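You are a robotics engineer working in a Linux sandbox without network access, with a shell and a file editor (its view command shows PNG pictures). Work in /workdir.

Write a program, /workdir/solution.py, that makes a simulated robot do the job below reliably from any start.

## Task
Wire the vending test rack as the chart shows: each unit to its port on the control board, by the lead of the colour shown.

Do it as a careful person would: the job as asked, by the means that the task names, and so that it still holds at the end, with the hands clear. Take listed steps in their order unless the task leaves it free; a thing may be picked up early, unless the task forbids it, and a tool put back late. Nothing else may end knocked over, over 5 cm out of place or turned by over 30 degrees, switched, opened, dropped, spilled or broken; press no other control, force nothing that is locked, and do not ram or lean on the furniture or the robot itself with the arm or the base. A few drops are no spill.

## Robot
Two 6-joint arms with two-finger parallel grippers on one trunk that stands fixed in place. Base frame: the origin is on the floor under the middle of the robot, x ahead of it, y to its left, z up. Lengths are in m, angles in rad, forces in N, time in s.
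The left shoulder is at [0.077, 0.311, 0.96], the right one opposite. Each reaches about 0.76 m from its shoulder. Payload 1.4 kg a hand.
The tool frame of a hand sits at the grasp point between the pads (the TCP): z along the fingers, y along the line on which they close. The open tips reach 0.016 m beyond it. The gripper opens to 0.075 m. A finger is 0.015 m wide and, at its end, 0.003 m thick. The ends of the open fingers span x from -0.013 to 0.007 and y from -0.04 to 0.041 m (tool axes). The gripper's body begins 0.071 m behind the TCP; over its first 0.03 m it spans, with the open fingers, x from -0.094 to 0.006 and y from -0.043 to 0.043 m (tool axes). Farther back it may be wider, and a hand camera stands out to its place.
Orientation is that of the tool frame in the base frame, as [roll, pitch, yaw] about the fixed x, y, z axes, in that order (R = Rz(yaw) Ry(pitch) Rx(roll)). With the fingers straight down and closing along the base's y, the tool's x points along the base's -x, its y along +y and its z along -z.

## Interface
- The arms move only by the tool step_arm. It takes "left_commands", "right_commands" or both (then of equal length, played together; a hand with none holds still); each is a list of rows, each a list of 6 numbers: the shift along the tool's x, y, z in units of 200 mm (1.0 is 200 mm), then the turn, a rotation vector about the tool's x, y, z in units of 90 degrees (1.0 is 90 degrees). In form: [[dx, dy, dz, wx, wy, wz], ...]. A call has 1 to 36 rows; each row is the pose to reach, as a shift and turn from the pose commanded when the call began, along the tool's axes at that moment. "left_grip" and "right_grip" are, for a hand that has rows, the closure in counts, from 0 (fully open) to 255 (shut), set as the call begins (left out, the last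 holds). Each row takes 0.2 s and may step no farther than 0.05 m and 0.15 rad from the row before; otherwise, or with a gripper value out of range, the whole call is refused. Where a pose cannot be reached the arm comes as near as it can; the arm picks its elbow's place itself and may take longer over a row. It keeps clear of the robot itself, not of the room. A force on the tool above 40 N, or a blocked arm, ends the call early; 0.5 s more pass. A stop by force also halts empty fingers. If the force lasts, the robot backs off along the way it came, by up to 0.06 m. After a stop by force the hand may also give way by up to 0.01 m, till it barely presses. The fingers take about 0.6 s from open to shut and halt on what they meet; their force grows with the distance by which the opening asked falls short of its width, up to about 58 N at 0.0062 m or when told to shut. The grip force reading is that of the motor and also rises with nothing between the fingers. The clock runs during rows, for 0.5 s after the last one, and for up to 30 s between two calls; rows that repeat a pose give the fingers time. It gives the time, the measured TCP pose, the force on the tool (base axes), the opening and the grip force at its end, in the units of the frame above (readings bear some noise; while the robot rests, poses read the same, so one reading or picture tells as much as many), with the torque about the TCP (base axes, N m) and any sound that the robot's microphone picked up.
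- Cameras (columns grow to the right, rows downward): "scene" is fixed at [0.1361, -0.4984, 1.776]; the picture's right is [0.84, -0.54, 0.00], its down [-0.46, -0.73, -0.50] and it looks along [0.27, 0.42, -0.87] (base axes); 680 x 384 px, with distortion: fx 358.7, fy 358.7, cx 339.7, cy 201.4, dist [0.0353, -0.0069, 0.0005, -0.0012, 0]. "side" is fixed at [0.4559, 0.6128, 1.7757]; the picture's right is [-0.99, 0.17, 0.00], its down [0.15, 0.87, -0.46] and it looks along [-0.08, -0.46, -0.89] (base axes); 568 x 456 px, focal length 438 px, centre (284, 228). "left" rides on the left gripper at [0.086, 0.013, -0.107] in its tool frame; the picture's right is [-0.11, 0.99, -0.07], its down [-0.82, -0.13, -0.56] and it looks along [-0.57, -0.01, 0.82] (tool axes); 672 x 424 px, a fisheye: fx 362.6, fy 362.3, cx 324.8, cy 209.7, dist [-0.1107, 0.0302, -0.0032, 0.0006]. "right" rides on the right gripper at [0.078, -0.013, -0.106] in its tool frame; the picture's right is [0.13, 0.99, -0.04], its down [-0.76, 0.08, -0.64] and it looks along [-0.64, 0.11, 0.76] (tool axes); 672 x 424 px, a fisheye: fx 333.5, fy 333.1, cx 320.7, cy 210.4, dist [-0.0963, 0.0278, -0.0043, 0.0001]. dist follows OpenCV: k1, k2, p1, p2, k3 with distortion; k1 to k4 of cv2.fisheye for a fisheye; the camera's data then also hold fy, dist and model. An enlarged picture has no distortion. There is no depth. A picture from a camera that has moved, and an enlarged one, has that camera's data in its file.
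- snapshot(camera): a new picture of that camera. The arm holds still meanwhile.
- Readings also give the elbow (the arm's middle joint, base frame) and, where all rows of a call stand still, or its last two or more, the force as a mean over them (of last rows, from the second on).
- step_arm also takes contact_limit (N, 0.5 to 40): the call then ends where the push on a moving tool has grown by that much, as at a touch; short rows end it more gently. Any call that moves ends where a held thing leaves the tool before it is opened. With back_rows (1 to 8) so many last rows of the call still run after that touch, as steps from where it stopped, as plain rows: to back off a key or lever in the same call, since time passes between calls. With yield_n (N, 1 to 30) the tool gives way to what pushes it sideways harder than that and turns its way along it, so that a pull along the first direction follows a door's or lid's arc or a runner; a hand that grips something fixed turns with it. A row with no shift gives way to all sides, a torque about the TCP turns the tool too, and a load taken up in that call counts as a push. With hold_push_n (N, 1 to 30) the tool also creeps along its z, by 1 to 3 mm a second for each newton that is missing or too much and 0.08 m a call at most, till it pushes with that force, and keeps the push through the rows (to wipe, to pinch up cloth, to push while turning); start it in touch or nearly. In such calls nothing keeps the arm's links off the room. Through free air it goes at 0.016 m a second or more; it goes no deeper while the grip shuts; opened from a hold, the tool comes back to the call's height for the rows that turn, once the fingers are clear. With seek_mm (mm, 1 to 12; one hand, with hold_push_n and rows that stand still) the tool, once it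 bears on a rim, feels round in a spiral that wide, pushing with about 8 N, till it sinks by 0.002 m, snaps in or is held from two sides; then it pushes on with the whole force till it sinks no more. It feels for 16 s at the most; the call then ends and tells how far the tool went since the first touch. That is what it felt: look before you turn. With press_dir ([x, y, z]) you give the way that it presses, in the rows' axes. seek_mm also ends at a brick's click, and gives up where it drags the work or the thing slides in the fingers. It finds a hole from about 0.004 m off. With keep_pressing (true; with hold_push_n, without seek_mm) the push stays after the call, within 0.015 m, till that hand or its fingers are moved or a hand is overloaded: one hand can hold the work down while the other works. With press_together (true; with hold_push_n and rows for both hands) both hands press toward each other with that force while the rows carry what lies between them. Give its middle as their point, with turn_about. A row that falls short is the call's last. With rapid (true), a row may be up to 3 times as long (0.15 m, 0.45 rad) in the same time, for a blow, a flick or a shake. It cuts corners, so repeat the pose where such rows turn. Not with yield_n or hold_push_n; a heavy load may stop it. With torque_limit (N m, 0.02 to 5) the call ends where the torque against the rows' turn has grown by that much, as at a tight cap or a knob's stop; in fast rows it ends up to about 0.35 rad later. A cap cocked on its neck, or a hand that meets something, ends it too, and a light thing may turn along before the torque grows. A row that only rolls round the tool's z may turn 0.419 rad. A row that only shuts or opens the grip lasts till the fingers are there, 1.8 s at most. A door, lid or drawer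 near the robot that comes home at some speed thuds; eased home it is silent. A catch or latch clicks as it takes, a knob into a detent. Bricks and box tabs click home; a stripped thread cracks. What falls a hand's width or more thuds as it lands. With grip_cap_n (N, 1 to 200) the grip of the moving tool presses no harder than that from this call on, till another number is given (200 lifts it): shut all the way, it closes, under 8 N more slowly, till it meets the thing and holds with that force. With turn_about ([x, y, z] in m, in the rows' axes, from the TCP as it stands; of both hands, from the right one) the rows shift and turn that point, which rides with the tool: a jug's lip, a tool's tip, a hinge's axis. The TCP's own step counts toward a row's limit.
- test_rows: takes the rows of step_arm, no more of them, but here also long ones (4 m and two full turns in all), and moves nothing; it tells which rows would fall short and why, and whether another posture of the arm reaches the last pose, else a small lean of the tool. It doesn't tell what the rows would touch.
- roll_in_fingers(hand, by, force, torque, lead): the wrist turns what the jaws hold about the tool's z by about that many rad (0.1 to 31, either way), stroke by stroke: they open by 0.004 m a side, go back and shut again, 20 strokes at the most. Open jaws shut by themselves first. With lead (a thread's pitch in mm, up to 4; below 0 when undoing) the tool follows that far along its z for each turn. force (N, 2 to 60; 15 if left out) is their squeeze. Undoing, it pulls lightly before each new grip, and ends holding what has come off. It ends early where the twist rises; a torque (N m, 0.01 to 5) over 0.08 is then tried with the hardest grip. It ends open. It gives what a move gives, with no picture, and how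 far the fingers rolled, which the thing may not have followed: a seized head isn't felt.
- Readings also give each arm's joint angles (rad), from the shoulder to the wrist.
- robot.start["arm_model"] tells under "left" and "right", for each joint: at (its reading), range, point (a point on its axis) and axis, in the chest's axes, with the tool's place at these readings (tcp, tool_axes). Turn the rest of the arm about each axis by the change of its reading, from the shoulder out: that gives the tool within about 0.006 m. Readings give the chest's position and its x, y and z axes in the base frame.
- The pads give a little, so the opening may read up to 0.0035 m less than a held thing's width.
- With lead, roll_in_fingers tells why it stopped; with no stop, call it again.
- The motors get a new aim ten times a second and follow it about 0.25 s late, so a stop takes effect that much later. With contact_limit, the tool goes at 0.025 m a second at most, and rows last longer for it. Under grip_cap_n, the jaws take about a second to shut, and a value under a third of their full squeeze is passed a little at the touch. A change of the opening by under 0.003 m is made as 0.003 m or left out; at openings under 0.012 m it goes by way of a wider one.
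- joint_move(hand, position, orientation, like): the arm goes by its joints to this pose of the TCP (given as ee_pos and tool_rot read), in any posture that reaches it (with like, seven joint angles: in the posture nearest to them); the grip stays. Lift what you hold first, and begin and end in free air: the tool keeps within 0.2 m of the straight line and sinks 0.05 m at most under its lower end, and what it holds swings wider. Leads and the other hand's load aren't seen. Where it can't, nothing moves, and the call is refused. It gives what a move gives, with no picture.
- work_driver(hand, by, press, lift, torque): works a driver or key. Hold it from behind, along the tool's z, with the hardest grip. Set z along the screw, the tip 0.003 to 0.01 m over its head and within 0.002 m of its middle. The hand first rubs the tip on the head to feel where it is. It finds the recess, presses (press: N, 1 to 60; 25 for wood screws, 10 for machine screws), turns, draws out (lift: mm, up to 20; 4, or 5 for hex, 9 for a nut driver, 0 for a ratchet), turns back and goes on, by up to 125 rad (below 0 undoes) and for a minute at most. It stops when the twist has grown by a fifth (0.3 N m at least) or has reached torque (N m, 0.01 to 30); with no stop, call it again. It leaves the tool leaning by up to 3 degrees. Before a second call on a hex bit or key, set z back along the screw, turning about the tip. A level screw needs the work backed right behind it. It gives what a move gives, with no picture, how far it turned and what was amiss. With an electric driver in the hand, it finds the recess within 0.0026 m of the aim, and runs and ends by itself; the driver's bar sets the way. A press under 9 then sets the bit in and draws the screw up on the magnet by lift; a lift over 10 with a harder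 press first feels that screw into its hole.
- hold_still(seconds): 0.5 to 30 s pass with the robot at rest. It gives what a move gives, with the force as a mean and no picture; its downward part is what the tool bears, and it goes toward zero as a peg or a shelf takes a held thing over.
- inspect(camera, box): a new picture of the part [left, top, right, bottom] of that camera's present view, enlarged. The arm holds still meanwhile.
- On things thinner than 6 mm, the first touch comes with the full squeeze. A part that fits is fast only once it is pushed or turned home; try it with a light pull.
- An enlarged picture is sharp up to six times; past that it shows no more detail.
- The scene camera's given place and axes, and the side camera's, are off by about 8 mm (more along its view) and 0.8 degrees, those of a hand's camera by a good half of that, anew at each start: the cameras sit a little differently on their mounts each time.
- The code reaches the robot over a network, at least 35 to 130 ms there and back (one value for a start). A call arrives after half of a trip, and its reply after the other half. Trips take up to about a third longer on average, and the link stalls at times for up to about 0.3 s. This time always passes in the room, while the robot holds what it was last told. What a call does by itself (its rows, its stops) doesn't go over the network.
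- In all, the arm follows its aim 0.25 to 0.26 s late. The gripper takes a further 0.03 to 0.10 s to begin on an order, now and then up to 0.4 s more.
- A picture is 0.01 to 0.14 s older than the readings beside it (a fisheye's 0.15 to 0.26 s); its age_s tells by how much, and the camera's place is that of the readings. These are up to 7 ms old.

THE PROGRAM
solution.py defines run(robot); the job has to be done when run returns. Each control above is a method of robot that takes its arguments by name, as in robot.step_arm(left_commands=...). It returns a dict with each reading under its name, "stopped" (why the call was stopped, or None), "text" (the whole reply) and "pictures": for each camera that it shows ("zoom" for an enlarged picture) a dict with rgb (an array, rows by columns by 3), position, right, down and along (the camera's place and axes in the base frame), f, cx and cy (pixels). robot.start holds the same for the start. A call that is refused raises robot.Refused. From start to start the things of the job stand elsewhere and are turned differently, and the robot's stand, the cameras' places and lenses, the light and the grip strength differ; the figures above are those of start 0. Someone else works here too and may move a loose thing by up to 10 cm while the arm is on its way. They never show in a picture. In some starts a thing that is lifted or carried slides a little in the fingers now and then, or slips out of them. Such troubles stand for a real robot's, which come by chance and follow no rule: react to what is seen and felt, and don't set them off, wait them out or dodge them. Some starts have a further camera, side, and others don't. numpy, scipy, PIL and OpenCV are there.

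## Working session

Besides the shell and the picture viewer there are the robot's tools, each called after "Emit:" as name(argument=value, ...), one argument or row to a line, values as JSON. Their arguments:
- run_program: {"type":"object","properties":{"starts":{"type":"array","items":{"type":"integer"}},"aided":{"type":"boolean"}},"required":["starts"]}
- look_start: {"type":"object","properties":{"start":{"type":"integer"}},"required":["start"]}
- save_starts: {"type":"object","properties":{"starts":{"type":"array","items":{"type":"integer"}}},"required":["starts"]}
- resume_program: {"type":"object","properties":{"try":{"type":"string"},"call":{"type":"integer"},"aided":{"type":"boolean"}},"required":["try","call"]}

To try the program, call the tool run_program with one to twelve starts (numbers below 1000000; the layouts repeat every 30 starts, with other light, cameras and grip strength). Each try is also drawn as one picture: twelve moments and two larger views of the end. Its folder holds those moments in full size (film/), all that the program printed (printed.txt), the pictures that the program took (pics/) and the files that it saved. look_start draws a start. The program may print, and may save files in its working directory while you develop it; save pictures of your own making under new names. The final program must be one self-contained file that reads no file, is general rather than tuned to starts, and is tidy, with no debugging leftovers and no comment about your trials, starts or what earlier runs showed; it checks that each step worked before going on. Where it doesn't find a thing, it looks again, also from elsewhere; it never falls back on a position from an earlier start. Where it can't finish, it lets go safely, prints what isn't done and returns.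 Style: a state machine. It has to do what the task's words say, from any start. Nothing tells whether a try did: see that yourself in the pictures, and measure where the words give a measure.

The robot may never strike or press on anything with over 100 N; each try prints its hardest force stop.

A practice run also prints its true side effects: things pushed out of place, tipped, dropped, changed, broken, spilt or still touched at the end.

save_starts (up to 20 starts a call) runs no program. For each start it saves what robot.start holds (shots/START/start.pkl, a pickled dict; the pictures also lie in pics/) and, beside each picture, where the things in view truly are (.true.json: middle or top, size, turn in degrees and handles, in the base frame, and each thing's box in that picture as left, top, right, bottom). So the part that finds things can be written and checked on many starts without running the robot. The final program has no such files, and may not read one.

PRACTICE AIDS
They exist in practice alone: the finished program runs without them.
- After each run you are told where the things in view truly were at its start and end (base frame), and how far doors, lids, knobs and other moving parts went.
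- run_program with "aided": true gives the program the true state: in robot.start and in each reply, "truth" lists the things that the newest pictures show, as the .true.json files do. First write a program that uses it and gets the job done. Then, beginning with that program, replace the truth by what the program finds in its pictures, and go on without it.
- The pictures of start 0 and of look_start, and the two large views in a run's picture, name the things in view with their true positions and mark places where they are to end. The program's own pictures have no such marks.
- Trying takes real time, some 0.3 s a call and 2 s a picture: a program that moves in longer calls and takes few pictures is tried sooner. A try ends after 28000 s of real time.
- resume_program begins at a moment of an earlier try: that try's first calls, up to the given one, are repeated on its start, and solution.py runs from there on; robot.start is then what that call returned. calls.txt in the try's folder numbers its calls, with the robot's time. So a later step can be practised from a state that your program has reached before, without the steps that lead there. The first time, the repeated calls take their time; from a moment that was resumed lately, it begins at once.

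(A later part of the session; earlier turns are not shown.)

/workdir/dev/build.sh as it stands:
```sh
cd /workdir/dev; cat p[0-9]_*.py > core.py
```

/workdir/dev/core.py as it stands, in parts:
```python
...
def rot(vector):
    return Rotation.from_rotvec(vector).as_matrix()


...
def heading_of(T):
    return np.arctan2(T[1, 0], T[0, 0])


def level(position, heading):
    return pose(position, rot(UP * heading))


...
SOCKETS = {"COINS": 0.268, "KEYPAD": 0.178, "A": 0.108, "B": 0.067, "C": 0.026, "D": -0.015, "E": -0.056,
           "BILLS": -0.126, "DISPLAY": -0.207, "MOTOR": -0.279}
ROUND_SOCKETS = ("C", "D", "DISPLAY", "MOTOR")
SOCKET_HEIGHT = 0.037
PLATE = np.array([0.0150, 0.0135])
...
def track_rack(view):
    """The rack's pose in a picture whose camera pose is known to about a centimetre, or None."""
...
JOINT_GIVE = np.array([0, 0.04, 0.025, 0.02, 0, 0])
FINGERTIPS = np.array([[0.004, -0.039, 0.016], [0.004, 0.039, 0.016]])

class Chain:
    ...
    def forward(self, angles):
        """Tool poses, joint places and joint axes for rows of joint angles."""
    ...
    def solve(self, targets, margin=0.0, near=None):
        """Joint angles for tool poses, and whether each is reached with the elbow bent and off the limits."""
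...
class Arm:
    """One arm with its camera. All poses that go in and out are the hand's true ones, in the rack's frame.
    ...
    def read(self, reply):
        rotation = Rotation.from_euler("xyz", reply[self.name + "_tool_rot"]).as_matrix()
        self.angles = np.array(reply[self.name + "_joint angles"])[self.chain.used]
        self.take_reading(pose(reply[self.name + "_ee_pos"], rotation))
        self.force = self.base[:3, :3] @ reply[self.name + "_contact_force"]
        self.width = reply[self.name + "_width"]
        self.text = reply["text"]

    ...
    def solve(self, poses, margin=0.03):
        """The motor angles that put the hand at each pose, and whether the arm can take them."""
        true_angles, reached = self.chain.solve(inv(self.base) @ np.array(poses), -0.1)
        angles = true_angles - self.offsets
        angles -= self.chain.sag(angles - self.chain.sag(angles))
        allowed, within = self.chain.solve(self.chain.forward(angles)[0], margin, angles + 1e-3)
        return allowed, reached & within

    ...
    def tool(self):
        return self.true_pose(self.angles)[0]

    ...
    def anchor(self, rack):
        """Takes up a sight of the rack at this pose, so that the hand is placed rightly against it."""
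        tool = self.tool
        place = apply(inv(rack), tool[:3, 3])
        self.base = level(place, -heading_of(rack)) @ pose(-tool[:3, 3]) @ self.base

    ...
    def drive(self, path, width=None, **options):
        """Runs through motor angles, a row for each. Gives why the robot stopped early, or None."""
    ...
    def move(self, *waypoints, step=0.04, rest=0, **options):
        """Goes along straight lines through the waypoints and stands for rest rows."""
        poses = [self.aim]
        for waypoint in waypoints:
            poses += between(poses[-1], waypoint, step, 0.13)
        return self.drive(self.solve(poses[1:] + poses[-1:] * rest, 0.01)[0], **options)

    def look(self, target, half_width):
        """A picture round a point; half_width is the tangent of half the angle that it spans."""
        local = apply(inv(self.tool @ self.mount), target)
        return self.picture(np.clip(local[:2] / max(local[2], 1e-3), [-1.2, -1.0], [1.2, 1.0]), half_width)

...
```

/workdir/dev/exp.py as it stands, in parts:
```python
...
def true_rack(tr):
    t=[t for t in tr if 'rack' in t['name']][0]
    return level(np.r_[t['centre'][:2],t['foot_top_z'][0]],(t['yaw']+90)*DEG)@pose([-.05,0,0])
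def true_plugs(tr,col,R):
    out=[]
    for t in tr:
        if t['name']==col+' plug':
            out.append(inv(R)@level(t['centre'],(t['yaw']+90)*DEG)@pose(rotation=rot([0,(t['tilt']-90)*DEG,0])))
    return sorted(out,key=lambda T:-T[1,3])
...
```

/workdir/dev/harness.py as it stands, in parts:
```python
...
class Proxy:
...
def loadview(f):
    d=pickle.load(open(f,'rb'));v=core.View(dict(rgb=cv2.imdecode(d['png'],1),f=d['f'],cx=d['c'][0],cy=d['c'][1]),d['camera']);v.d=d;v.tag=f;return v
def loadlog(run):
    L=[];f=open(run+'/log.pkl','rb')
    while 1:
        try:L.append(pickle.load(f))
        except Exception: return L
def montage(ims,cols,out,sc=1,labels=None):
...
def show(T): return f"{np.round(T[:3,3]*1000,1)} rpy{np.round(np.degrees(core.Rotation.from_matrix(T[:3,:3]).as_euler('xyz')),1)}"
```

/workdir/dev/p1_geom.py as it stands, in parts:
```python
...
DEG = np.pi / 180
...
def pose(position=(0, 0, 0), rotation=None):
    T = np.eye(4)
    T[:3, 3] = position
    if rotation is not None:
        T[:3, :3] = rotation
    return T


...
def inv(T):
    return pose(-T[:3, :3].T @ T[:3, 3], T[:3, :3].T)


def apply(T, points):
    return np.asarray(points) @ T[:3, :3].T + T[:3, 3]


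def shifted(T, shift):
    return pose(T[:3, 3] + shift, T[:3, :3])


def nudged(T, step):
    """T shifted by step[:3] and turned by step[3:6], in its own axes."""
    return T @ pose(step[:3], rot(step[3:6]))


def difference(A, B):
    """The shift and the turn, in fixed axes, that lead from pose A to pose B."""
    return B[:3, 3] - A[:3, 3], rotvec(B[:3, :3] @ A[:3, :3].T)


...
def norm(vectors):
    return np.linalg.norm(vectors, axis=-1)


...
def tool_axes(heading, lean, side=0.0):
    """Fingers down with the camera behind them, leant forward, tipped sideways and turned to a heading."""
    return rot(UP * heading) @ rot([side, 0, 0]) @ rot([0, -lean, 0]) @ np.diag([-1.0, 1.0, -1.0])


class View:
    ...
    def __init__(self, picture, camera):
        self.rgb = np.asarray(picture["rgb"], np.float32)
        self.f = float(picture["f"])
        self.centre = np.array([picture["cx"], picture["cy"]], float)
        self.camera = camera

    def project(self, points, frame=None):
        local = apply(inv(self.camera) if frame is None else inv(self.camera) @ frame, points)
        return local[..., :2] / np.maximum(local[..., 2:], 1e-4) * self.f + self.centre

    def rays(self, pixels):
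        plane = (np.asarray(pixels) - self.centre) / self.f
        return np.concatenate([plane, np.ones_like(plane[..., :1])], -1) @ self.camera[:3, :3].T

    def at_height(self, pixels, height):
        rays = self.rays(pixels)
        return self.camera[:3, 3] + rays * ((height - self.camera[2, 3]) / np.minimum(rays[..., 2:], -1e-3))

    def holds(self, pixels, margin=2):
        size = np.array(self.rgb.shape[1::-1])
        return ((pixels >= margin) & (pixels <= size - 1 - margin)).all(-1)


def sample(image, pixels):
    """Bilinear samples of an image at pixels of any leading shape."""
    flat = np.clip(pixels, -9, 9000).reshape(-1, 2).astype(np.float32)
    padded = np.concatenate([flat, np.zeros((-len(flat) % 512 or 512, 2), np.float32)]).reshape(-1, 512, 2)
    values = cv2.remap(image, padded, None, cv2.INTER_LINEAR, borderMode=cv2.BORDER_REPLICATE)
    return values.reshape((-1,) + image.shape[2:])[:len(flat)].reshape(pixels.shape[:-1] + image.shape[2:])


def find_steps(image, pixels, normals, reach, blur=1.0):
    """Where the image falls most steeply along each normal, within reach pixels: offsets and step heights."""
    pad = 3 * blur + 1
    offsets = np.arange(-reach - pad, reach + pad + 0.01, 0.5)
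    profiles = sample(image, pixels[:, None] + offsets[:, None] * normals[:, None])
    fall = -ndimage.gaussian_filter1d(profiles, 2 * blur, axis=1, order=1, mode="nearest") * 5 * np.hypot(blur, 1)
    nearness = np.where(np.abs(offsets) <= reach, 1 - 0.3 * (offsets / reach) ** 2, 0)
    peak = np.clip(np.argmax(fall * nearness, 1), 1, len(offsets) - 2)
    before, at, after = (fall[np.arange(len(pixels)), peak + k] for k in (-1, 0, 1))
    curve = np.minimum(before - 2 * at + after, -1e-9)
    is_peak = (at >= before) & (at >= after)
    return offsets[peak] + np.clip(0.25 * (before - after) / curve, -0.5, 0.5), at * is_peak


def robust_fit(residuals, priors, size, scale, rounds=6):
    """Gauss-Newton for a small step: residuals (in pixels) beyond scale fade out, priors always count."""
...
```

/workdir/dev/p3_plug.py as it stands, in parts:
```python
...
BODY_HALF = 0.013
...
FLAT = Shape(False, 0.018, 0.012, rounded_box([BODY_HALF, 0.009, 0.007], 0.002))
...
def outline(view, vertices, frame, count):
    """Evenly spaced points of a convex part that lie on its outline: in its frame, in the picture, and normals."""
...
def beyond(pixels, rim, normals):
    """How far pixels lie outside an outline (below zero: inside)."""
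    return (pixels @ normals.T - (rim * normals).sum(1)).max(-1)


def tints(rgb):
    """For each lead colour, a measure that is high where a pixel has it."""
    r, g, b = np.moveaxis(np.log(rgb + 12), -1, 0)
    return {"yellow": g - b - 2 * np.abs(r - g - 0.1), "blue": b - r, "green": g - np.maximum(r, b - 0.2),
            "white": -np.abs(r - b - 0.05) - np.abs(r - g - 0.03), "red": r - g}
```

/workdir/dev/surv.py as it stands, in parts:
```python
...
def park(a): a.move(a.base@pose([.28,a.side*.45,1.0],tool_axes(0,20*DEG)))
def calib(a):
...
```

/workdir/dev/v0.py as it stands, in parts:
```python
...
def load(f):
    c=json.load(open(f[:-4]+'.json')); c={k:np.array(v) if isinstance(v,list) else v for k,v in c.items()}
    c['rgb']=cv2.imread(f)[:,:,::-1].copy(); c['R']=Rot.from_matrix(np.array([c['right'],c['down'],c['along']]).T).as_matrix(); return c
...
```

View /workdir/tmp/a.png

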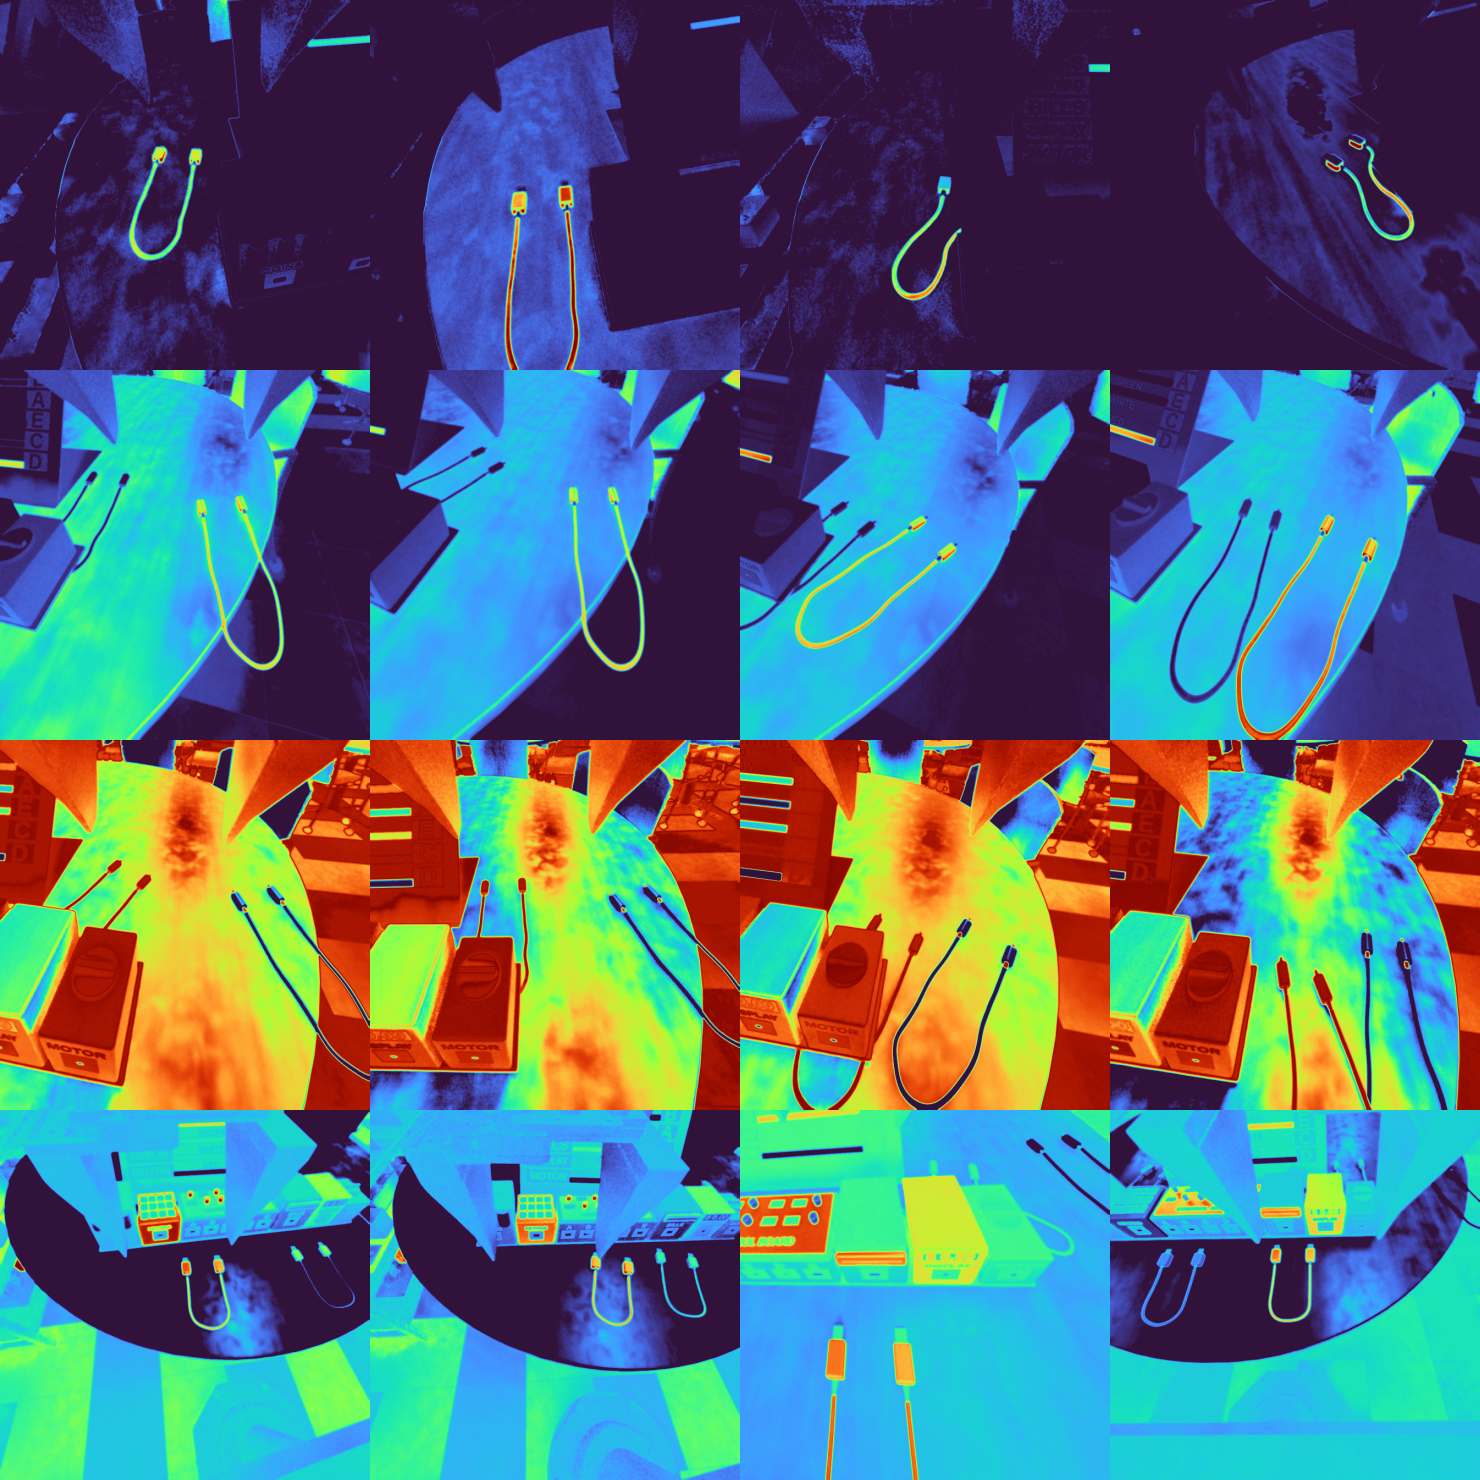

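```bash
cd /workdir && python - <<'E'
s=open('dev/p3_plug.py').read()
s=s[:s.index('def tints')]
s+='''def tint(rgb, colour):
    """A measure that rises by about one from the table to a lead of this colour."""
    r, g, b = np.moveaxis(np.log(rgb + 12), -1, 0)
    if colour == "yellow":
        return 2 * (g - r) + 0.8 * (np.minimum(r, g) - b) + 1.2 * r - 3 * np.maximum(g - r, 0)
    if colour == "blue":
        return 1.5 * np.minimum(g - r + 0.5 * (b - g), 2 * (b - g))
    if colour == "green":
        return 1.5 * (g - np.maximum(r, 2 * b - g))
    if colour == "red":
        return 2.5 * (r - g)
    if colour == "white":
        return 2.5 * np.minimum(np.minimum(r, g), b)
    return -1.5 * np.maximum(np.maximum(r, g), b)


def plug_outline(view, shape, plug):
    """The visible outline of body and boot: model points, pixels, normals, and which belong to the boot."""
    body, boot = outline(view, shape.body, plug, 64), outline(view, shape.boot, plug, 28)
    from_behind = apply(inv(plug), view.camera[:3, 3])[0] < -BODY_HALF
    margin = 0.0003 * view.scale(plug[:3, 3])
    visible = np.r_[(beyond(body[1], *boot[1:]) > margin) | ~from_behind,
                    (beyond(boot[1], *body[1:]) > margin) | from_behind]
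    on_boot = np.arange(len(visible)) >= len(body[0])
    return [np.concatenate(both)[visible] for both in zip(body, boot)] + [on_boot[visible]]


def match_plug(view, colour, shape, guesses, reach):
    """Slides each guess over the picture, up to reach either way. Gives the best score (0 to 1) and its pose."""
    scale = view.scale(guesses[0][:3, 3])
    images = view.tint(colour, 0.0005 * scale), view.tint("black", 0.0005 * scale)
    steps = np.arange(-reach, reach + 1e-6, 0.0015)
    shifts = np.stack(np.meshgrid(steps, steps), -1).reshape(-1, 1, 2) * scale
    best = (-np.inf, guesses[0])
    for guess in guesses:
        _, pixels, normals, on_boot = plug_outline(view, shape, guess)
        score = 0
        for image, part, weight in zip(images, (~on_boot, on_boot), (0.65, 0.35)):
            inner, outer = (sample(image, (pixels + side * scale * normals)[part][::2] + shifts)
                            for side in (-0.0016, 0.0016))
            score = score + weight * np.clip(inner - outer, -0.3, 1).sum(1) / max(inner.shape[1], 7)
        if score.max() > best[0]:
            ray = view.rays(view.project(guess[:3, 3]) + shifts[np.argmax(score), 0])
            best = (score.max(), pose(view.camera[:3, 3] + ray * view.f / scale, guess[:3, :3]))
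    return best


def fit_plug(view, colour, shape, plug, expected, spread):
    """Fits the outline to the picture's edges, starting from plug and held to the expected pose within spread
    (in its own axes). Gives the pose and the share of the outline that lies on edges."""
    scale = view.scale(plug[:3, 3])
    for span in (0.002, 0.0015, 0.001, 0.0006, 0.0005):
        points, pixels, normals, on_boot = plug_outline(view, shape, plug)
        reach, blur = max(1.5, span * scale), max(0.7, 0.00015 * scale)
        offsets, heights = np.where(on_boot, find_steps(view.tint("black"), pixels, normals, reach, blur),
                                    find_steps(view.tint(colour), pixels, normals, reach, blur))
        if span < 0.001:
            offsets, heights = find_steps(view.rgb / 60, pixels, normals, reach, blur)
        found = pixels + offsets[:, None] * normals
        use = view.holds(pixels) & (heights > 0.12)

        def residuals(step):
            return ((view.project(points[use], nudged(plug, step)) - found[use]) * normals[use]).sum(1)

        def priors(step):
            return np.r_[difference(np.eye(4), inv(expected) @ nudged(plug, step))] / spread

        step, errors = robust_fit(residuals, priors, 6, reach / 2.5)
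        plug = nudged(plug, step)
    return plug, (np.abs(errors) < max(0.8, 0.0003 * scale)).sum() / len(points)
'''
open('dev/p3_plug.py','w').write(s)
s=open('dev/p1_geom.py').read()
s=s.replace('''        self.camera = camera

''','''        self.camera = camera
        self.tints = {}

    def tint(self, colour, blur=0.0):
        if colour not in self.tints:
            self.tints[colour] = tint(cv2.GaussianBlur(self.rgb, (0, 0), 0.6), colour)
        return cv2.GaussianBlur(self.tints[colour], (0, 0), blur) if blur > 0.6 else self.tints[colour]

    def scale(self, point):
        """Pixels to the metre at this point."""
        return self.f / max((point - self.camera[:3, 3]) @ self.camera[:3, 2], 0.02)

''')
s=s.replace('''    fall = -ndimage.gaussian_filter1d(profiles, 2 * blur, axis=1, order=1, mode="nearest") * 5 * np.hypot(blur, 1)
''','''    fall = -ndimage.gaussian_filter1d(profiles, 2 * blur, axis=1, order=1, mode="nearest") * 5 * np.hypot(blur, 1)
    if image.ndim == 3:
        fall = norm(fall)
''').replace('''"""Where the image falls most steeply along each normal, within reach pixels: offsets and step heights."""''','''"""Where the image falls (a coloured one: changes) most along each normal: offsets and step heights."""''')
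open('dev/p1_geom.py','w').write(s)
E
sh dev/build.sh; cat >> dev/harness.py <<'E'
def crop(v,P,shape,size=330,half=.03,col=(0,255,0),others=()):
    c=v.project(P[:3,3]);k=size/(2*half*v.scale(P[:3,3]))
    M=np.array([[-k,0,size/2+k*c[0]],[0,-k,size/2+k*c[1]]])
    im=np.clip(cv2.warpAffine(v.rgb,M,(size,size),flags=cv2.INTER_CUBIC),0,255).astype(np.uint8)
    for T,cl in [(P,col)]+list(others):
        for p in core.plug_outline(v,shape,T)[1]:
            q=M@np.r_[p,1];cv2.circle(im,(int(q[0]*16),int(q[1]*16)),12,cl,-1,cv2.LINE_AA,4)
    return im
E
cat > tmp/t.py <<'E'
import sys,glob; sys.path.insert(0,'/workdir/dev')
from exp import *
ims=[];lab=[]
G=pose([-.004,0,.009],tool_axes(0,40*DEG))
for s in (5,3):
    fs=sorted(glob.glob(f'/workdir/runs/010_start{s}/v/*_run.pkl'))
    for i in (1,2,3,4,5,6):
        v=loadview(fs[i]);R=true_rack(v.d['truth']);P=shifted(true_plugs(v.d['truth'],'blue',R)[0],[0,0,-.009])
        r=track_rack(v) if i in(2,6) else None
        if r is not None:v.camera=inv(r)@v.camera
        sc,Q=match_plug(v,'blue',FLAT,[P],.009)
        Q,q=fit_plug(v,'blue',FLAT,Q,P,np.r_[.02,.02,.02,.3,.3,.3])
        print(s,i,round(sc,2),round(q,2),show(Q),'true',show(shifted(P,[0,0,.009])),r is not None,'G',show(inv(Q)@v.camera@inv(v.d['mount'])))
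        ims.append(crop(v,Q,FLAT,half=.02))
montage(ims,6,'/workdir/tmp/a.png',1)
E
python tmp/t.py
```

```text
5 1 0.88 0.78 [-94.   82.6   0.2] rpy[ 0.5 -0.6 17.7] true [-91.4  82.7   7. ] rpy[ 0.  0. 17.] False G [-2.6  1.  59. ] rpy[-180.    39.4  179.2]
5 2 0.88 0.64 [-92.1  83.8  -1.3] rpy[ 2.1 -1.3 17.9] true [-91.4  82.7   7. ] rpy[ 0.  0. 17.] True G [-2.7  2.8 59.5] rpy[-177.8   38.7 -179.6]
5 3 0.86 0.8 [-93.8  83.6   0.3] rpy[-0.3 -0.6 17.7] true [-91.4  82.7   7. ] rpy[ 0.  0. 17.] False G [ 0.5 -4.8 17.8] rpy[-179.9   39.7  179.7]
5 4 0.86 0.69 [-91.6  78.8   0.1] rpy[ 0.1 -0.5 17.1] true [-90.   78.8   7. ] rpy[ 0.  0. 17.] False G [-0.6  0.5 18. ] rpy[-179.6   39.8 -179.7]
5 5 0.65 0.75 [-42.4 177.3  29.3] rpy[-0.1  0.3 -0. ] true [-38.7 174.7  36. ] rpy[ 0.  0. -1.] False G [ 0.7  0.3 17.6] rpy[179.7  40.4 179.9]
5 6 0.7 0.53 [-37.3 175.6  28.2] rpy[-0.1 -0.7 -0. ] true [-38.7 174.7  36. ] rpy[ 0.  0. -1.] True G [-2.8  0.6 18.8] rpy[179.9  39.3 179.9]
3 1 0.88 0.85 [-52.5  95.   -0.9] rpy[ 0.  -0.5 -0.2] true [-49.6  93.3   7. ] rpy[ 0.  0. -1.] False G [-0.8 -1.8 62. ] rpy[-179.8   39.4  179.3]
3 2 0.88 0.51 [-48.9  94.5  -2.1] rpy[ 0.5 -2.1 -0.7] true [-49.6  93.3   7. ] rpy[ 0.  0. -1.] True G [-1.4 -1.1 63.7] rpy[-179.1   38.   179.9]
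3 3 0.88 0.8 [-52.6  94.8  -0.7] rpy[ 0.  -0.5 -0.2] true [-49.6  93.3   7. ] rpy[ 0.  0. -1.] False G [-1.8 -1.7 17.3] rpy[-179.7   39.7  179.3]
3 4 0.88 0.74 [-52.8  93.4  -0.6] rpy[ 0.1 -0.5 -1.3] true [-49.6  92.3   7. ] rpy[ 0.  0. -2.] False G [-2.4  0.  15.9] rpy[-179.9   39.5 -179.7]
3 5 0.71 0.8 [-40.2 177.2  30. ] rpy[ 0.1 -0.  -0.2] true [-37.1 174.5  37. ] rpy[0. 0. 0.] False G [-2.   0.1 15.7] rpy[-179.9   40.1 -179.6]
3 6 0.73 0.53 [-33.  175.4  28.3] rpy[-0.3 -1.7 -0. ] true [-37.1 174.5  37. ] rpy[0. 0. 0.] True G [-7.1  0.1 17.8] rpy[179.9  38.4 180. ]
```

View /workdir/tmp/a.png

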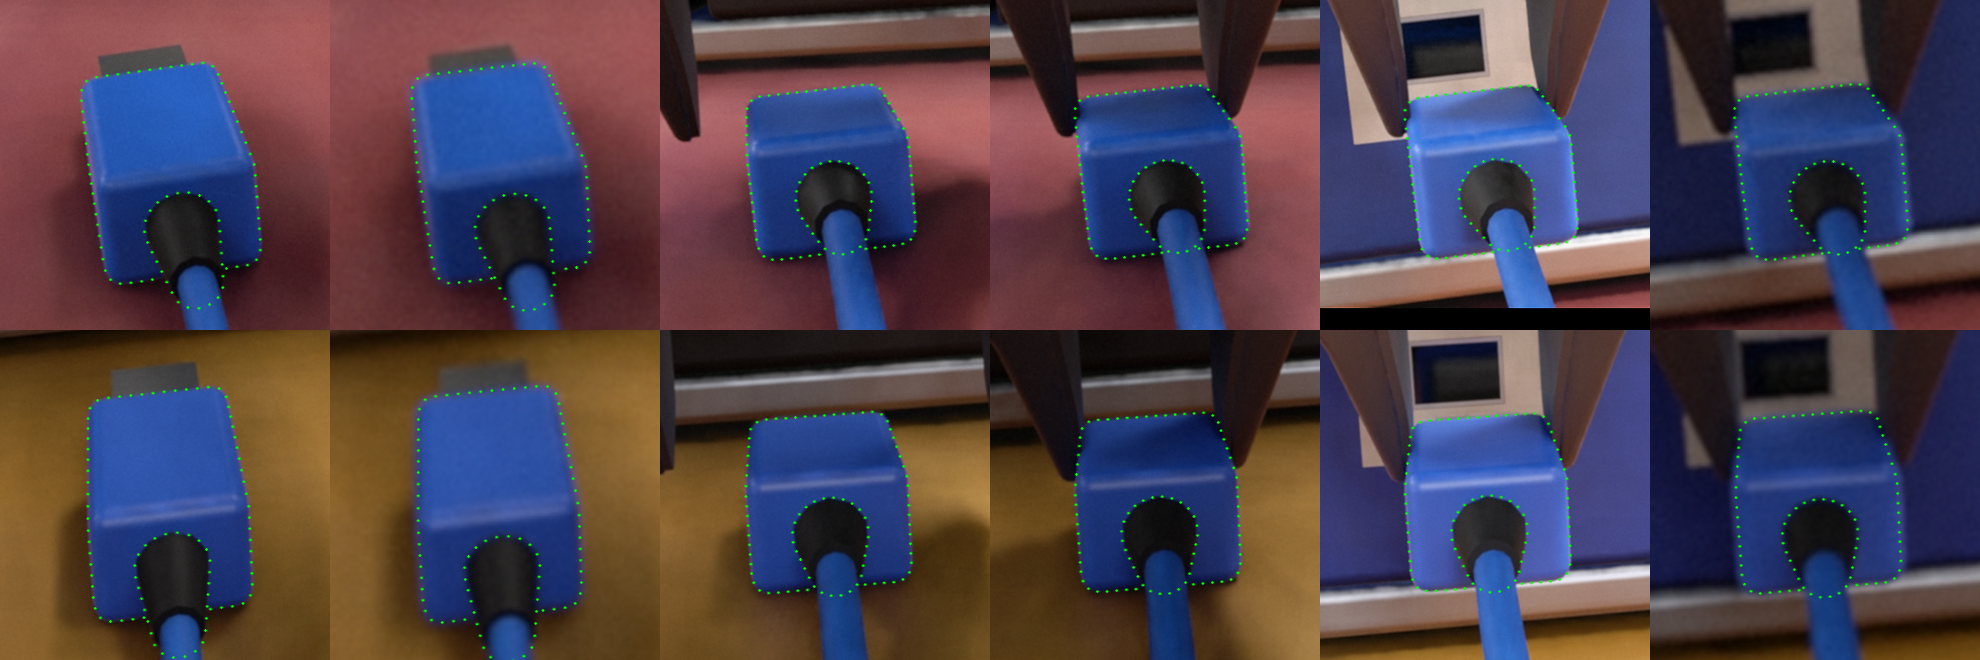

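```bash
cd /workdir && sed -i 's/^SOCKET_HEIGHT = 0.037/SOCKET_HEIGHT = 0.045/' dev/p2_rack.py && python - <<'E'
s=open('dev/p4_arm.py').read()
s=s.replace('''FINGERTIPS =''','''STIFFNESS = np.array([80.0, 80.0, 80.0, 10.0, 10.0, 10.0])
FINGERTIPS =''')
s=s.replace('''    def look(self, target''','''    def leverage(self, angles, point):
        """How far a point of the hand moves for a turn of each joint."""
        _, places, axes = self.chain.forward((angles + self.offsets)[None])
        return np.cross(axes[0], apply(inv(self.base), point) - places[0]) @ self.base[:3, :3].T

    def look(self, target''')
open('dev/p4_arm.py','w').write(s)
E
sh dev/build.sh; cat > dev/exp.py <<'E'
from harness import *
from core import *
import surv
def true_rack(tr):
    t=[t for t in tr if 'rack' in t['name']][0]
    return level(np.r_[t['centre'][:2],t['foot_top_z'][0]],(t['yaw']+90)*DEG)@pose([-.05,0,0])
def true_plugs(tr,col,R):
    out=[]
    for t in tr:
        if t['name']==col+' plug':
            out.append(inv(R)@level(t['centre'],(t['yaw']+90)*DEG)@pose(rotation=rot([0,(t['tilt']-90)*DEG,0])))
    return sorted(out,key=lambda T:-T[1,3])
def settle(a,T,n=2):
    for k in range(n):
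        s,t=difference(a.tool,T)
        A=a.aim
        a.move(pose(A[:3,3]+s,rot(t)@A[:3,:3]),rest=1)
def measure(a,col,shape,P,reach=.012,spread=np.r_[.02,.02,.02,.3,.3,.3]):
    v=a.look(P[:3,3],.25);sc,Q=match_plug(v,col,shape,[P],reach);Q,q=fit_plug(v,col,shape,Q,P,spread);print('fit',round(sc,2),round(q,2),show(Q));return Q
def pick(a,col,shape,P,G):
    T=P@G
    a.move(shifted(T,[0,0,.045]),rest=1)
    P=measure(a,col,shape,P);P=level(P[:3,3],heading_of(P));T=P@G
    a.move(shifted(T,[0,0,.02]),step=.015,rest=1,width=.04)
    s,t=difference(a.tool,a.aim)
    a.move(pose(T[:3,3]+s,rot(t)@T[:3,:3]),step=.015,rest=1);print('at',show(inv(T)@a.tool),a.force)
    a.move(a.aim,rest=3,width=0);print(a.width,a.force)
    return measure(a,col,shape,a.tool@inv(G))
def run(robot):
    sys.stdout=open('out.txt','w',1)
    robot=Proxy(robot)
    arms=[Arm(robot,n) for n in ('left','right')]
    surv.park(arms[1]);a=arms[0];surv.calib(a)
    a.move(pose([-.1,.14,.2],tool_axes(0,10*DEG)),rest=1)
    a.look([-.08,.1,0],.8)
    R=true_rack(robot.truth);P=true_plugs(robot.truth,'blue',R)[0];print(show(P))
    G=pose([-.004,0,.011],tool_axes(0,40*DEG))
    P=pick(a,'blue',FLAT,P,G);G=inv(P)@a.tool;print('G',show(G))
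    S=pose([-.013,SOCKETS['KEYPAD'],SOCKET_HEIGHT])@G
    a.move(shifted(a.aim,[0,0,.03]),shifted(S,[-.025,0,0]),step=.02,rest=1)
    P=measure(a,'blue',FLAT,a.tool@inv(G));G=inv(P)@a.tool;print('G',show(G))
    for a in arms: a.robot=None
    pickle.dump((arms,R,G,robot.n),open('arms.pkl','wb'));print('calls',robot.n)
    for a in arms: a.robot=robot
    trial(arms[0],robot,R,G,'KEYPAD','blue',FLAT,0,0)
def trial(a,robot,R,G,sock,col,shape,dy,dz,forces=(2,4,6,8,10,12,15,18,21,24,27,30)):
    S=pose([-.013,SOCKETS[sock]+dy,SOCKET_HEIGHT+dz])@G
    def st(t=''):
        txt=[l for l in a.text.split('\n') if not l.startswith(('left','right','chest','clock'))]
        v=a.look(a.tool[:3,3],.7);r=track_rack(v)
        rk=[t for t in robot.truth if 'rack' in t['name']][0]
        print(t,'cam',show(inv(r)@a.tool@inv(G)),'enc',show(a.tool@inv(G)),'true',show(true_plugs(robot.truth,col,R)[0]),np.round(a.force,1),rk['centre'],rk['yaw'],txt)
        return r
    a.move(shifted(S,[-.02,0,0]),rest=1);a.anchor(st())
    settle(a,shifted(S,[-.016,0,0]),1);st()
    settle(a,shifted(S,[-.013,0,0]),1);st()
    for F in forces:
        x=(a.tool[0,3]-S[0,3])+.002
        q=a.solve([shifted(S,[x,0,0])])[0][0]
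        q=q+a.leverage(q,[0,SOCKETS[sock],SOCKET_HEIGHT])@[F,0,0]/STIFFNESS
        s=a.drive([(q+a.command)/2,q,q]);st(f'F{F} {s}')
E
cat > solution.py <<'E'
import sys; sys.path.insert(0,'/workdir/dev')
from exp import run
E
```

```text
(no output)
```

Emit:
run_program(
  starts=[5],
  aided=true,
)

```text
start 5: the program crashed; ended at 41 s after 48 calls; force stops 0; side effects: vr blue lead a is still touched; picture: runs/012_start5/film.png
truly, at the start (base frame, m): yellow lead middle [0.573, 0.325, 0.738]; yellow plug middle [0.666, 0.343, 0.743], turned -83.0 degrees; yellow plug middle [0.674, 0.274, 0.743], turned -83.0 degrees; blue lead middle [0.302, 0.04, 0.739]; blue plug middle [0.374, 0.09, 0.743], turned -79.0 degrees; blue plug middle [0.388, 0.022, 0.743], turned -79.0 degrees; green lead middle [0.293, -0.108, 0.739]; green plug middle [0.381, -0.099, 0.743], turned -107.0 degrees; green plug middle [0.36, -0.165, 0.743], turned -107.0 degrees; white lead middle [0.393, -0.358, 0.738]; white plug middle [0.507, -0.355, 0.743], turned -107.0 degrees; white plug middle [0.487, -0.422, 0.743], turned -107.0 degrees; red lead middle [0.479, -0.534, 0.737]; red plug middle [0.577, -0.464, 0.743], turned -71.0 degrees; red plug middle [0.6, -0.53, 0.743], turned -71.0 degrees; vending test rack middle [0.506, -0.007, 0.798], turned -96.0 degrees
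truly, at the end (base frame, m): yellow lead middle [0.573, 0.325, 0.738]; yellow plug middle [0.666, 0.343, 0.743], turned -83.0 degrees; yellow plug middle [0.674, 0.274, 0.743], turned -83.0 degrees; blue lead middle [0.366, 0.145, 0.753]; blue plug middle [0.464, 0.175, 0.781], turned -96.0 degrees; blue plug middle [0.393, 0.04, 0.743], turned -145.0 degrees; green lead middle [0.293, -0.108, 0.739]; green plug middle [0.381, -0.099, 0.743], turned -107.0 degrees; green plug middle [0.36, -0.165, 0.743], turned -107.0 degrees; white lead middle [0.393, -0.358, 0.738]; white plug middle [0.507, -0.355, 0.743], turned -107.0 degrees; white plug middle [0.487, -0.422, 0.743], turned -107.0 degrees; red lead middle [0.479, -0.534, 0.737]; red plug middle [0.577, -0.464, 0.743], turned -71.0 degrees; red plug middle [0.6, -0.53, 0.743], turned -71.0 degrees; vending test rack middle [0.506, -0.007, 0.798], turned -96.0 degrees
Traceback (most recent call last):
  File "/workdir/dev/exp.py", line 45, in run
    trial(arms[0],robot,R,G,'KEYPAD','blue',FLAT,0,0)
    ~~~~~^^^^^^^^^^^^^^^^^^^^^^^^^^^^^^^^^^^^^^^^^^^^
  File "/workdir/dev/exp.py", line 61, in trial
    s=a.drive([(q+a.command)/2,q,q]);st(f'F{F} {s}')
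  File "/workdir/dev/core.py", line 593, in drive
    reply = self.robot.step_arm(**{self.name + "_commands": rows}, **options)
  File "/workdir/dev/harness.py", line 10, in f
    t=time.time();o=getattr(s.r,name)(**k);s.n+=1;s.last=o
                    ~~~~~~~~~~~~~~~~~^^^^^
Refused: row 1 steps farther than a row can; nothing moved
```

```bash
cd /workdir && cat $(ls -d runs/* | tail -1)/out.txt
```

```text
left 5 True True [1.  0.8 0.6 0.1 0.2 0.1] [1.7 1.3 6.4] [453.1  -1.4 733.6] rpy[-0.   0.1 -5.9]
[-91.4  82.7   7. ] rpy[ 0.  0. 17.]
fit 0.89 0.85 [-93.5  82.6   8.3] rpy[ 0.6 -0.7 17.7]
at [ 0.2 -0.9  0.1] rpy[-0.1 -0.1 -0.2] [-0.4891 -0.1514  0.7987]
0.0169 [-0.4781 -0.2506  0.4986]
fit 0.85 0.66 [-93.4  81.7   8.4] rpy[ 0.6 -0.7 18. ]
G [-3.6  0.4 10.3] rpy[-179.1   39.4 -179.5]
fit 0.61 0.77 [-42.  178.8  42.5] rpy[0.  0.5 0.3]
G [-2.8  0.4 10.2] rpy[-179.4   39.6 -179.6]
calls 21
 cam [-32.6 176.5  46.9] rpy[-0.3 -0.5  0.2] enc [-33.5 177.4  46.6] rpy[-0.3 -0.4  0.3] true [-29.8 175.6  46. ] rpy[0. 0. 0.] [-1.8 -0.1 -0. ] [0.506, -0.007, 0.798] -96.0 []
 cam [-29.5 178.4  44.5] rpy[ 0.   0.2 -0.1] enc [-29.5 178.3  44.2] rpy[ 0.1  0.3 -0.2] true [-26.9 176.9  44. ] rpy[-0. -1. -1.] [-1.7 -0.4  0.4] [0.506, -0.007, 0.798] -96.0 []
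 cam [-26.2 177.6  44.9] rpy[ 0.   0.2 -0.2] enc [-26.3 177.8  44.6] rpy[ 0.1  0.2 -0.1] true [-23.8 176.2  44. ] rpy[ 0.  0. -1.] [-1.5  0.7  0.4] [0.506, -0.007, 0.798] -96.0 []
F2 None cam [-23.9 178.   45.4] rpy[-0.1 -0.4 -0.1] enc [-23.7 177.5  45.4] rpy[ 0.  -0.4 -0.1] true [-21.8 176.5  44. ] rpy[ 0.  0. -1.] [-3.   0.8 -0.6] [0.506, -0.007, 0.798] -96.0 []
F4 None cam [-22.2 178.   45.3] rpy[-0.1 -0.5 -0.1] enc [-21.  178.5  46. ] rpy[-0.1 -0.6  0. ] true [-19.8 176.7  44. ] rpy[ 0.  0. -1.] [-3.9 -0.5 -2.8] [0.506, -0.007, 0.798] -96.0 []
F6 None cam [-19.4 178.   45.2] rpy[-0.1 -0.6 -0. ] enc [-17.8 178.6  46.1] rpy[ 0.  -0.9  0.2] true [-16.9 177.   44. ] rpy[ 0.  0. -1.] [-7.3  0.9  0.5] [0.506, -0.007, 0.798] -96.0 []
F8 None cam [-18.4 178.   45.2] rpy[-0.1 -0.7 -0.1] enc [-16.4 178.9  46.2] rpy[ 0.  -0.7  0.1] true [-15.9 177.1  44. ] rpy[ 0.  0. -1.] [-10.6   1.2  -0.4] [0.506, -0.007, 0.798] -96.0 []
F10 None cam [-18.1 178.   45.6] rpy[ 0.   0.2 -0.1] enc [-15.5 178.6  46.9] rpy[ 0.1 -0.3  0.1] true [-15.9 177.1  45. ] rpy[ 0.  0. -1.] [-9.6  1.4  1.9] [0.506, -0.007, 0.798] -96.0 []
F12 None cam [-17.6 178.   45.6] rpy[ 0.1  0.2 -0.2] enc [-14.3 178.9  47.2] rpy[ 0.2 -0.3  0.1] true [-14.9 177.2  45. ] rpy[ 0.  0. -1.] [-15.4   0.6   2.2] [0.506, -0.007, 0.798] -96.0 []
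F15 None cam [-17.5 178.1  45.6] rpy[ 0.1  0.3 -0.2] enc [-13.4 179.1  47.8] rpy[ 0.2 -0.5  0.1] true [-14.9 177.2  45. ] rpy[-0. -1. -1.] [-17.    1.1   0.6] [0.506, -0.007, 0.798] -96.0 []
F18 None cam [-13.1 178.   45.3] rpy[-0.1 -0.6 -0.1] enc [ -8.4 178.9  48. ] rpy[-0.1 -1.3  0.3] true [-10.8 176.6  44. ] rpy[ 0.  0. -1.] [-15.9   1.1   3.8] [0.506, -0.007, 0.798] -96.0 ['heard: snap']
F21 None cam [-13.1 177.9  45.5] rpy[-0.1  0.2  0.1] enc [ -7.4 179.3  48.5] rpy[-0.  -0.9  0.6] true [-10.8 176.6  45. ] rpy[0. 0. 0.] [-25.7   0.6   7.8] [0.506, -0.007, 0.798] -96.0 []
F24 stopped in row 3 (left hand): the arm was blocked; the commanded pose is now the measured one cam [-13.2 177.9  45.7] rpy[-0.2  0.3  0.3] enc [-13.5 178.1  45.3] rpy[-0.2  0.7  0.3] true [-10.8 176.6  45. ] rpy[ 0. -1. -0.] [-0.6  0.  -3. ] [0.506, -0.007, 0.798] -96.0 ['stops so far: 1', 'stopped in row 3 (left hand): the arm was blocked; the commanded pose is now the measured one']
```

```bash
cd /workdir
cat > tmp/k.py <<'E'
import sys; sys.path.insert(0,'/workdir/dev')
from harness import *
from core import *
arms,R,G,n0=pickle.load(open('/workdir/runs/012_start5/arms.pkl','rb'));a=arms[0];ch=a.chain
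cmd=ch.forward(a.command[None])[0][0];q=a.command
for n,name,k,o,t in loadlog(sys.argv[1]):
    if name!='step_arm' or n<=n0:continue
    r=np.array(k['left_commands'][-1]);cmd=cmd@pose(r[:3]*.2,rot(r[3:]*np.pi/2))
    q=ch.solve(cmd,-.2,q)[0][0];a.read(o)
    T,P,A=ch.forward(a.angles[None]);J=np.concatenate([np.cross(A[0],T[0,:3,3]-P[0]),A[0]],1)
    tau=-J@np.r_[o['left_contact_force'],o['left_moment']]
    d=difference(a.reading,cmd)
    print(n,o['clock'],np.round((q-a.angles)*1000),np.round(tau,2),round(norm(d[0]),4),round(norm(d[1]),3),{k:v for k,v in o.items() if not k.startswith(('left','right','chest','text','truth','clock'))})
print(o['text'])
E
python tmp/k.py runs/012_start5; tail -5 runs/012_start5/calls.txt | cut -c1-300
```

```text
22 23.8 [-1.  8. -7.  5. -1. -6.] [-0.16 -0.27 -0.69 -0.35  0.07 -0.05] 0.0018 0.009 {'stopped': None}
24 25.0 [-2.  7. -5. -1. -2. -4.] [-0.29 -0.09 -0.5  -0.26  0.12 -0.03] 0.0016 0.004 {'stopped': None}
26 26.2 [-1.  5. -1. -7.  1. -1.] [ 0.15 -0.06 -0.49 -0.24 -0.08  0.02] 0.0015 0.004 {'stopped': None}
28 27.6 [ -2.  -2. -16. -34.   6.   2.] [ 0.06 -0.68 -1.37 -0.66 -0.    0.01] 0.0168 0.053 {'stopped': None}
30 28.9 [ -3.  -4. -27. -78.  13.   2.] [-0.55 -1.65 -2.22 -1.07  0.3  -0.05] 0.034 0.11 {'stopped': None}
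32 30.3 [  -6.  -10.  -40. -114.   15.   -0.] [-0.26 -1.01 -2.83 -1.48  0.11  0.  ] 0.0514 0.165 {'stopped': None}
34 31.7 [  -8.   -9.  -56. -160.   23.    1.] [-0.38 -1.85 -4.34 -2.23  0.11  0.04] 0.0698 0.226 {'stopped': None}
36 33.1 [ -10.  -12.  -60. -219.   28.    1.] [-0.3  -1.03 -3.56 -2.    0.11  0.13] 0.0876 0.293 {'stopped': None}
38 34.5 [ -13.  -15.  -70. -265.   32.    0.] [-1.01 -1.68 -5.55 -3.    0.3  -0.  ] 0.105 0.353 {'stopped': None}
40 35.9 [ -16.  -20.  -86. -332.   42.    2.] [-0.89 -2.75 -6.83 -3.71  0.26  0.01] 0.1309 0.442 {'stopped': None}
42 37.2 [ -16.  -33. -101. -377.   51.   -1.] [-0.87 -1.56 -5.74 -3.33  0.32  0.04] 0.1543 0.515 {'stopped': None, 'heard': 'snap'}
44 38.6 [ -21.  -30. -125. -453.   56.   -7.] [-1.79 -1.23 -8.12 -4.62  0.58 -0.07] 0.1828 0.611 {'stopped': None}
46 40.2 [ -27.  -34. -142. -550.   75.  -12.] [-0.   -1.46 -1.26 -0.65  0.03 -0.  ] 0.2153 0.73 {'stopped': 'stopped in row 3 (left hand): the arm was blocked; the commanded pose is now the measured one', 'stops so far': 1, 'stopped in row 3 (left hand)': 'the arm was blocked; the commanded pose is now the measured one'}
1.42 times; it has an f, cx and cy of its own
43 37.3 s inspect
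44 38.6 s step_arm
45 38.7 s inspect
46 40.2 s step_arm
47 40.3 s inspect
```

```bash
cd /workdir && cat > dev/exp2.py <<'E'
from exp import *
def capture(a,robot,G,sock,shape,offs):
    S0=pose([-.013,SOCKETS[sock],SOCKET_HEIGHT])@G
    def st():
        v=a.look(a.tool[:3,3],.7);r=track_rack(v)
        return r,np.round((apply(inv(r)@a.tool@inv(G),shape.tip)-[0,SOCKETS[sock],SOCKET_HEIGHT])*1000,1)
    a.move(shifted(S0,[-.02,0,0]),rest=1);a.anchor(st()[0])
    for dy,dz in offs:
        S=shifted(S0,[0,dy*1e-3,dz*1e-3]);n=shape.nose
        a.move(shifted(S,[-n-.012,0,0]),step=.01,rest=1)
        a.move(shifted(S,[-n-.007,0,0]),rest=1)
        settle(a,shifted(S,[-n-.004,0,0]),1)
        settle(a,shifted(S,[-n-.0015,0,0]),1);p0=st()[1]
        q0=a.command;L=a.leverage(a.angles,[0,SOCKETS[sock],SOCKET_HEIGHT])[:,0]/STIFFNESS
        q1=a.solve([shifted(a.aim,[.004,0,0])])[0][0]
        a.drive([q0+(q1-q0)*k for k in (.3,.6,1)]+[q1+L*F for F in (.5,1,2,3,4,4)]);p1=st()[1]
        print((dy,dz),p0,'->',p1,robot.last.get('heard'))
        a.drive([q1+L*F for F in (2,0)]+([q0-L*2,q0] if p1[0]>3 else []))
def run(robot):
    sys.stdout=open('out.txt','w',1)
    arms,R,G,n=pickle.load(open('/workdir/runs/012_start5/arms.pkl','rb'))
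    robot=Proxy(robot,n)
    for a in arms:a.robot=robot
    capture(arms[0],robot,G,'KEYPAD',FLAT,[(1,0),(2,0),(3,0),(-1,0),(-2,0),(-3,0),(0,1),(0,2),(0,3),(0,-1),(0,-2),(0,-3),(1.5,1.5),(-1.5,-1.5)])
E
cat > solution.py <<'E'
import sys; sys.path.insert(0,'/workdir/dev')
from exp2 import run
E
```

```text
(no output)
```

Emit:
resume_program(
  try="012_start5",
  call=21,
  aided=true,
)

```text
start 5: the program ran to its end; ended at 135 s after 114 calls; force stops 0; side effects: vr blue lead a is still touched; picture: runs/013_start5/film.png
truly, at the start (base frame, m): yellow lead middle [0.573, 0.325, 0.738]; yellow plug middle [0.666, 0.343, 0.743], turned -83.0 degrees; yellow plug middle [0.674, 0.274, 0.743], turned -83.0 degrees; blue lead middle [0.302, 0.04, 0.739]; blue plug middle [0.374, 0.09, 0.743], turned -79.0 degrees; blue plug middle [0.388, 0.022, 0.743], turned -79.0 degrees; green lead middle [0.293, -0.108, 0.739]; green plug middle [0.381, -0.099, 0.743], turned -107.0 degrees; green plug middle [0.36, -0.165, 0.743], turned -107.0 degrees; white lead middle [0.393, -0.358, 0.738]; white plug middle [0.507, -0.355, 0.743], turned -107.0 degrees; white plug middle [0.487, -0.422, 0.743], turned -107.0 degrees; red lead middle [0.479, -0.534, 0.737]; red plug middle [0.577, -0.464, 0.743], turned -71.0 degrees; red plug middle [0.6, -0.53, 0.743], turned -71.0 degrees; vending test rack middle [0.506, -0.007, 0.798], turned -96.0 degrees
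truly, at the end (base frame, m): yellow lead middle [0.573, 0.325, 0.738]; yellow plug middle [0.666, 0.343, 0.743], turned -83.0 degrees; yellow plug middle [0.674, 0.274, 0.743], turned -83.0 degrees; blue lead middle [0.355, 0.146, 0.751]; blue plug middle [0.451, 0.175, 0.777], turned -97.0 degrees; blue plug middle [0.394, 0.048, 0.743], turned -139.0 degrees; green lead middle [0.293, -0.108, 0.739]; green plug middle [0.381, -0.099, 0.743], turned -107.0 degrees; green plug middle [0.36, -0.165, 0.743], turned -107.0 degrees; white lead middle [0.393, -0.358, 0.738]; white plug middle [0.507, -0.355, 0.743], turned -107.0 degrees; white plug middle [0.487, -0.422, 0.743], turned -107.0 degrees; red lead middle [0.479, -0.534, 0.737]; red plug middle [0.577, -0.464, 0.743], turned -71.0 degrees; red plug middle [0.6, -0.53, 0.743], turned -71.0 degrees; vending test rack middle [0.506, -0.007, 0.798], turned -96.0 degrees
```

```bash
cd /workdir && cat $(ls -d runs/* | tail -1)/out.txt
```

```text
(1, 0) [-1.8  0.8  0.3] -> [2.8 0.3 0.5] None
(2, 0) [-2.5  3.5 -1.1] -> [-1.1  3.3 -3.1] None
(3, 0) [-1.1  2.3  0.1] -> [-1.2  2.3 -1.9] None
(-1, 0) [-1.6 -1.7  0.7] -> [ 2.8 -0.   0.5] None
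(-2, 0) [-2.2 -2.1 -0.9] -> [-1.1 -2.1 -2.5] None
(-3, 0) [-1.8 -2.8  0.4] -> [-1.1 -3.1 -1.9] None
(0, 1) [-1.4  0.6  0.5] -> [2.  0.  0.6] None
(0, 2) [-2.1  0.1  0.9] -> [1.4 0.3 0.6] None
(0, 3) [-1.9 -1.   2.8] -> [1.6 0.2 0.6] None
(0, -1) [-1.9  0.2 -0.4] -> [ 2.4 -0.   0.5] None
(0, -2) [-1.3  0.7 -1.6] -> [-0.3  0.5 -1.9] None
(0, -3) [-0.5 -0.7 -2.2] -> [-0.4 -0.7 -2.1] None
(1.5, 1.5) [-1.1  1.2  1.5] -> [1.6 0.3 0.5] None
(-1.5, -1.5) [-1.7 -2.2 -1.7] -> [-1.1 -1.9 -2.9] None
```

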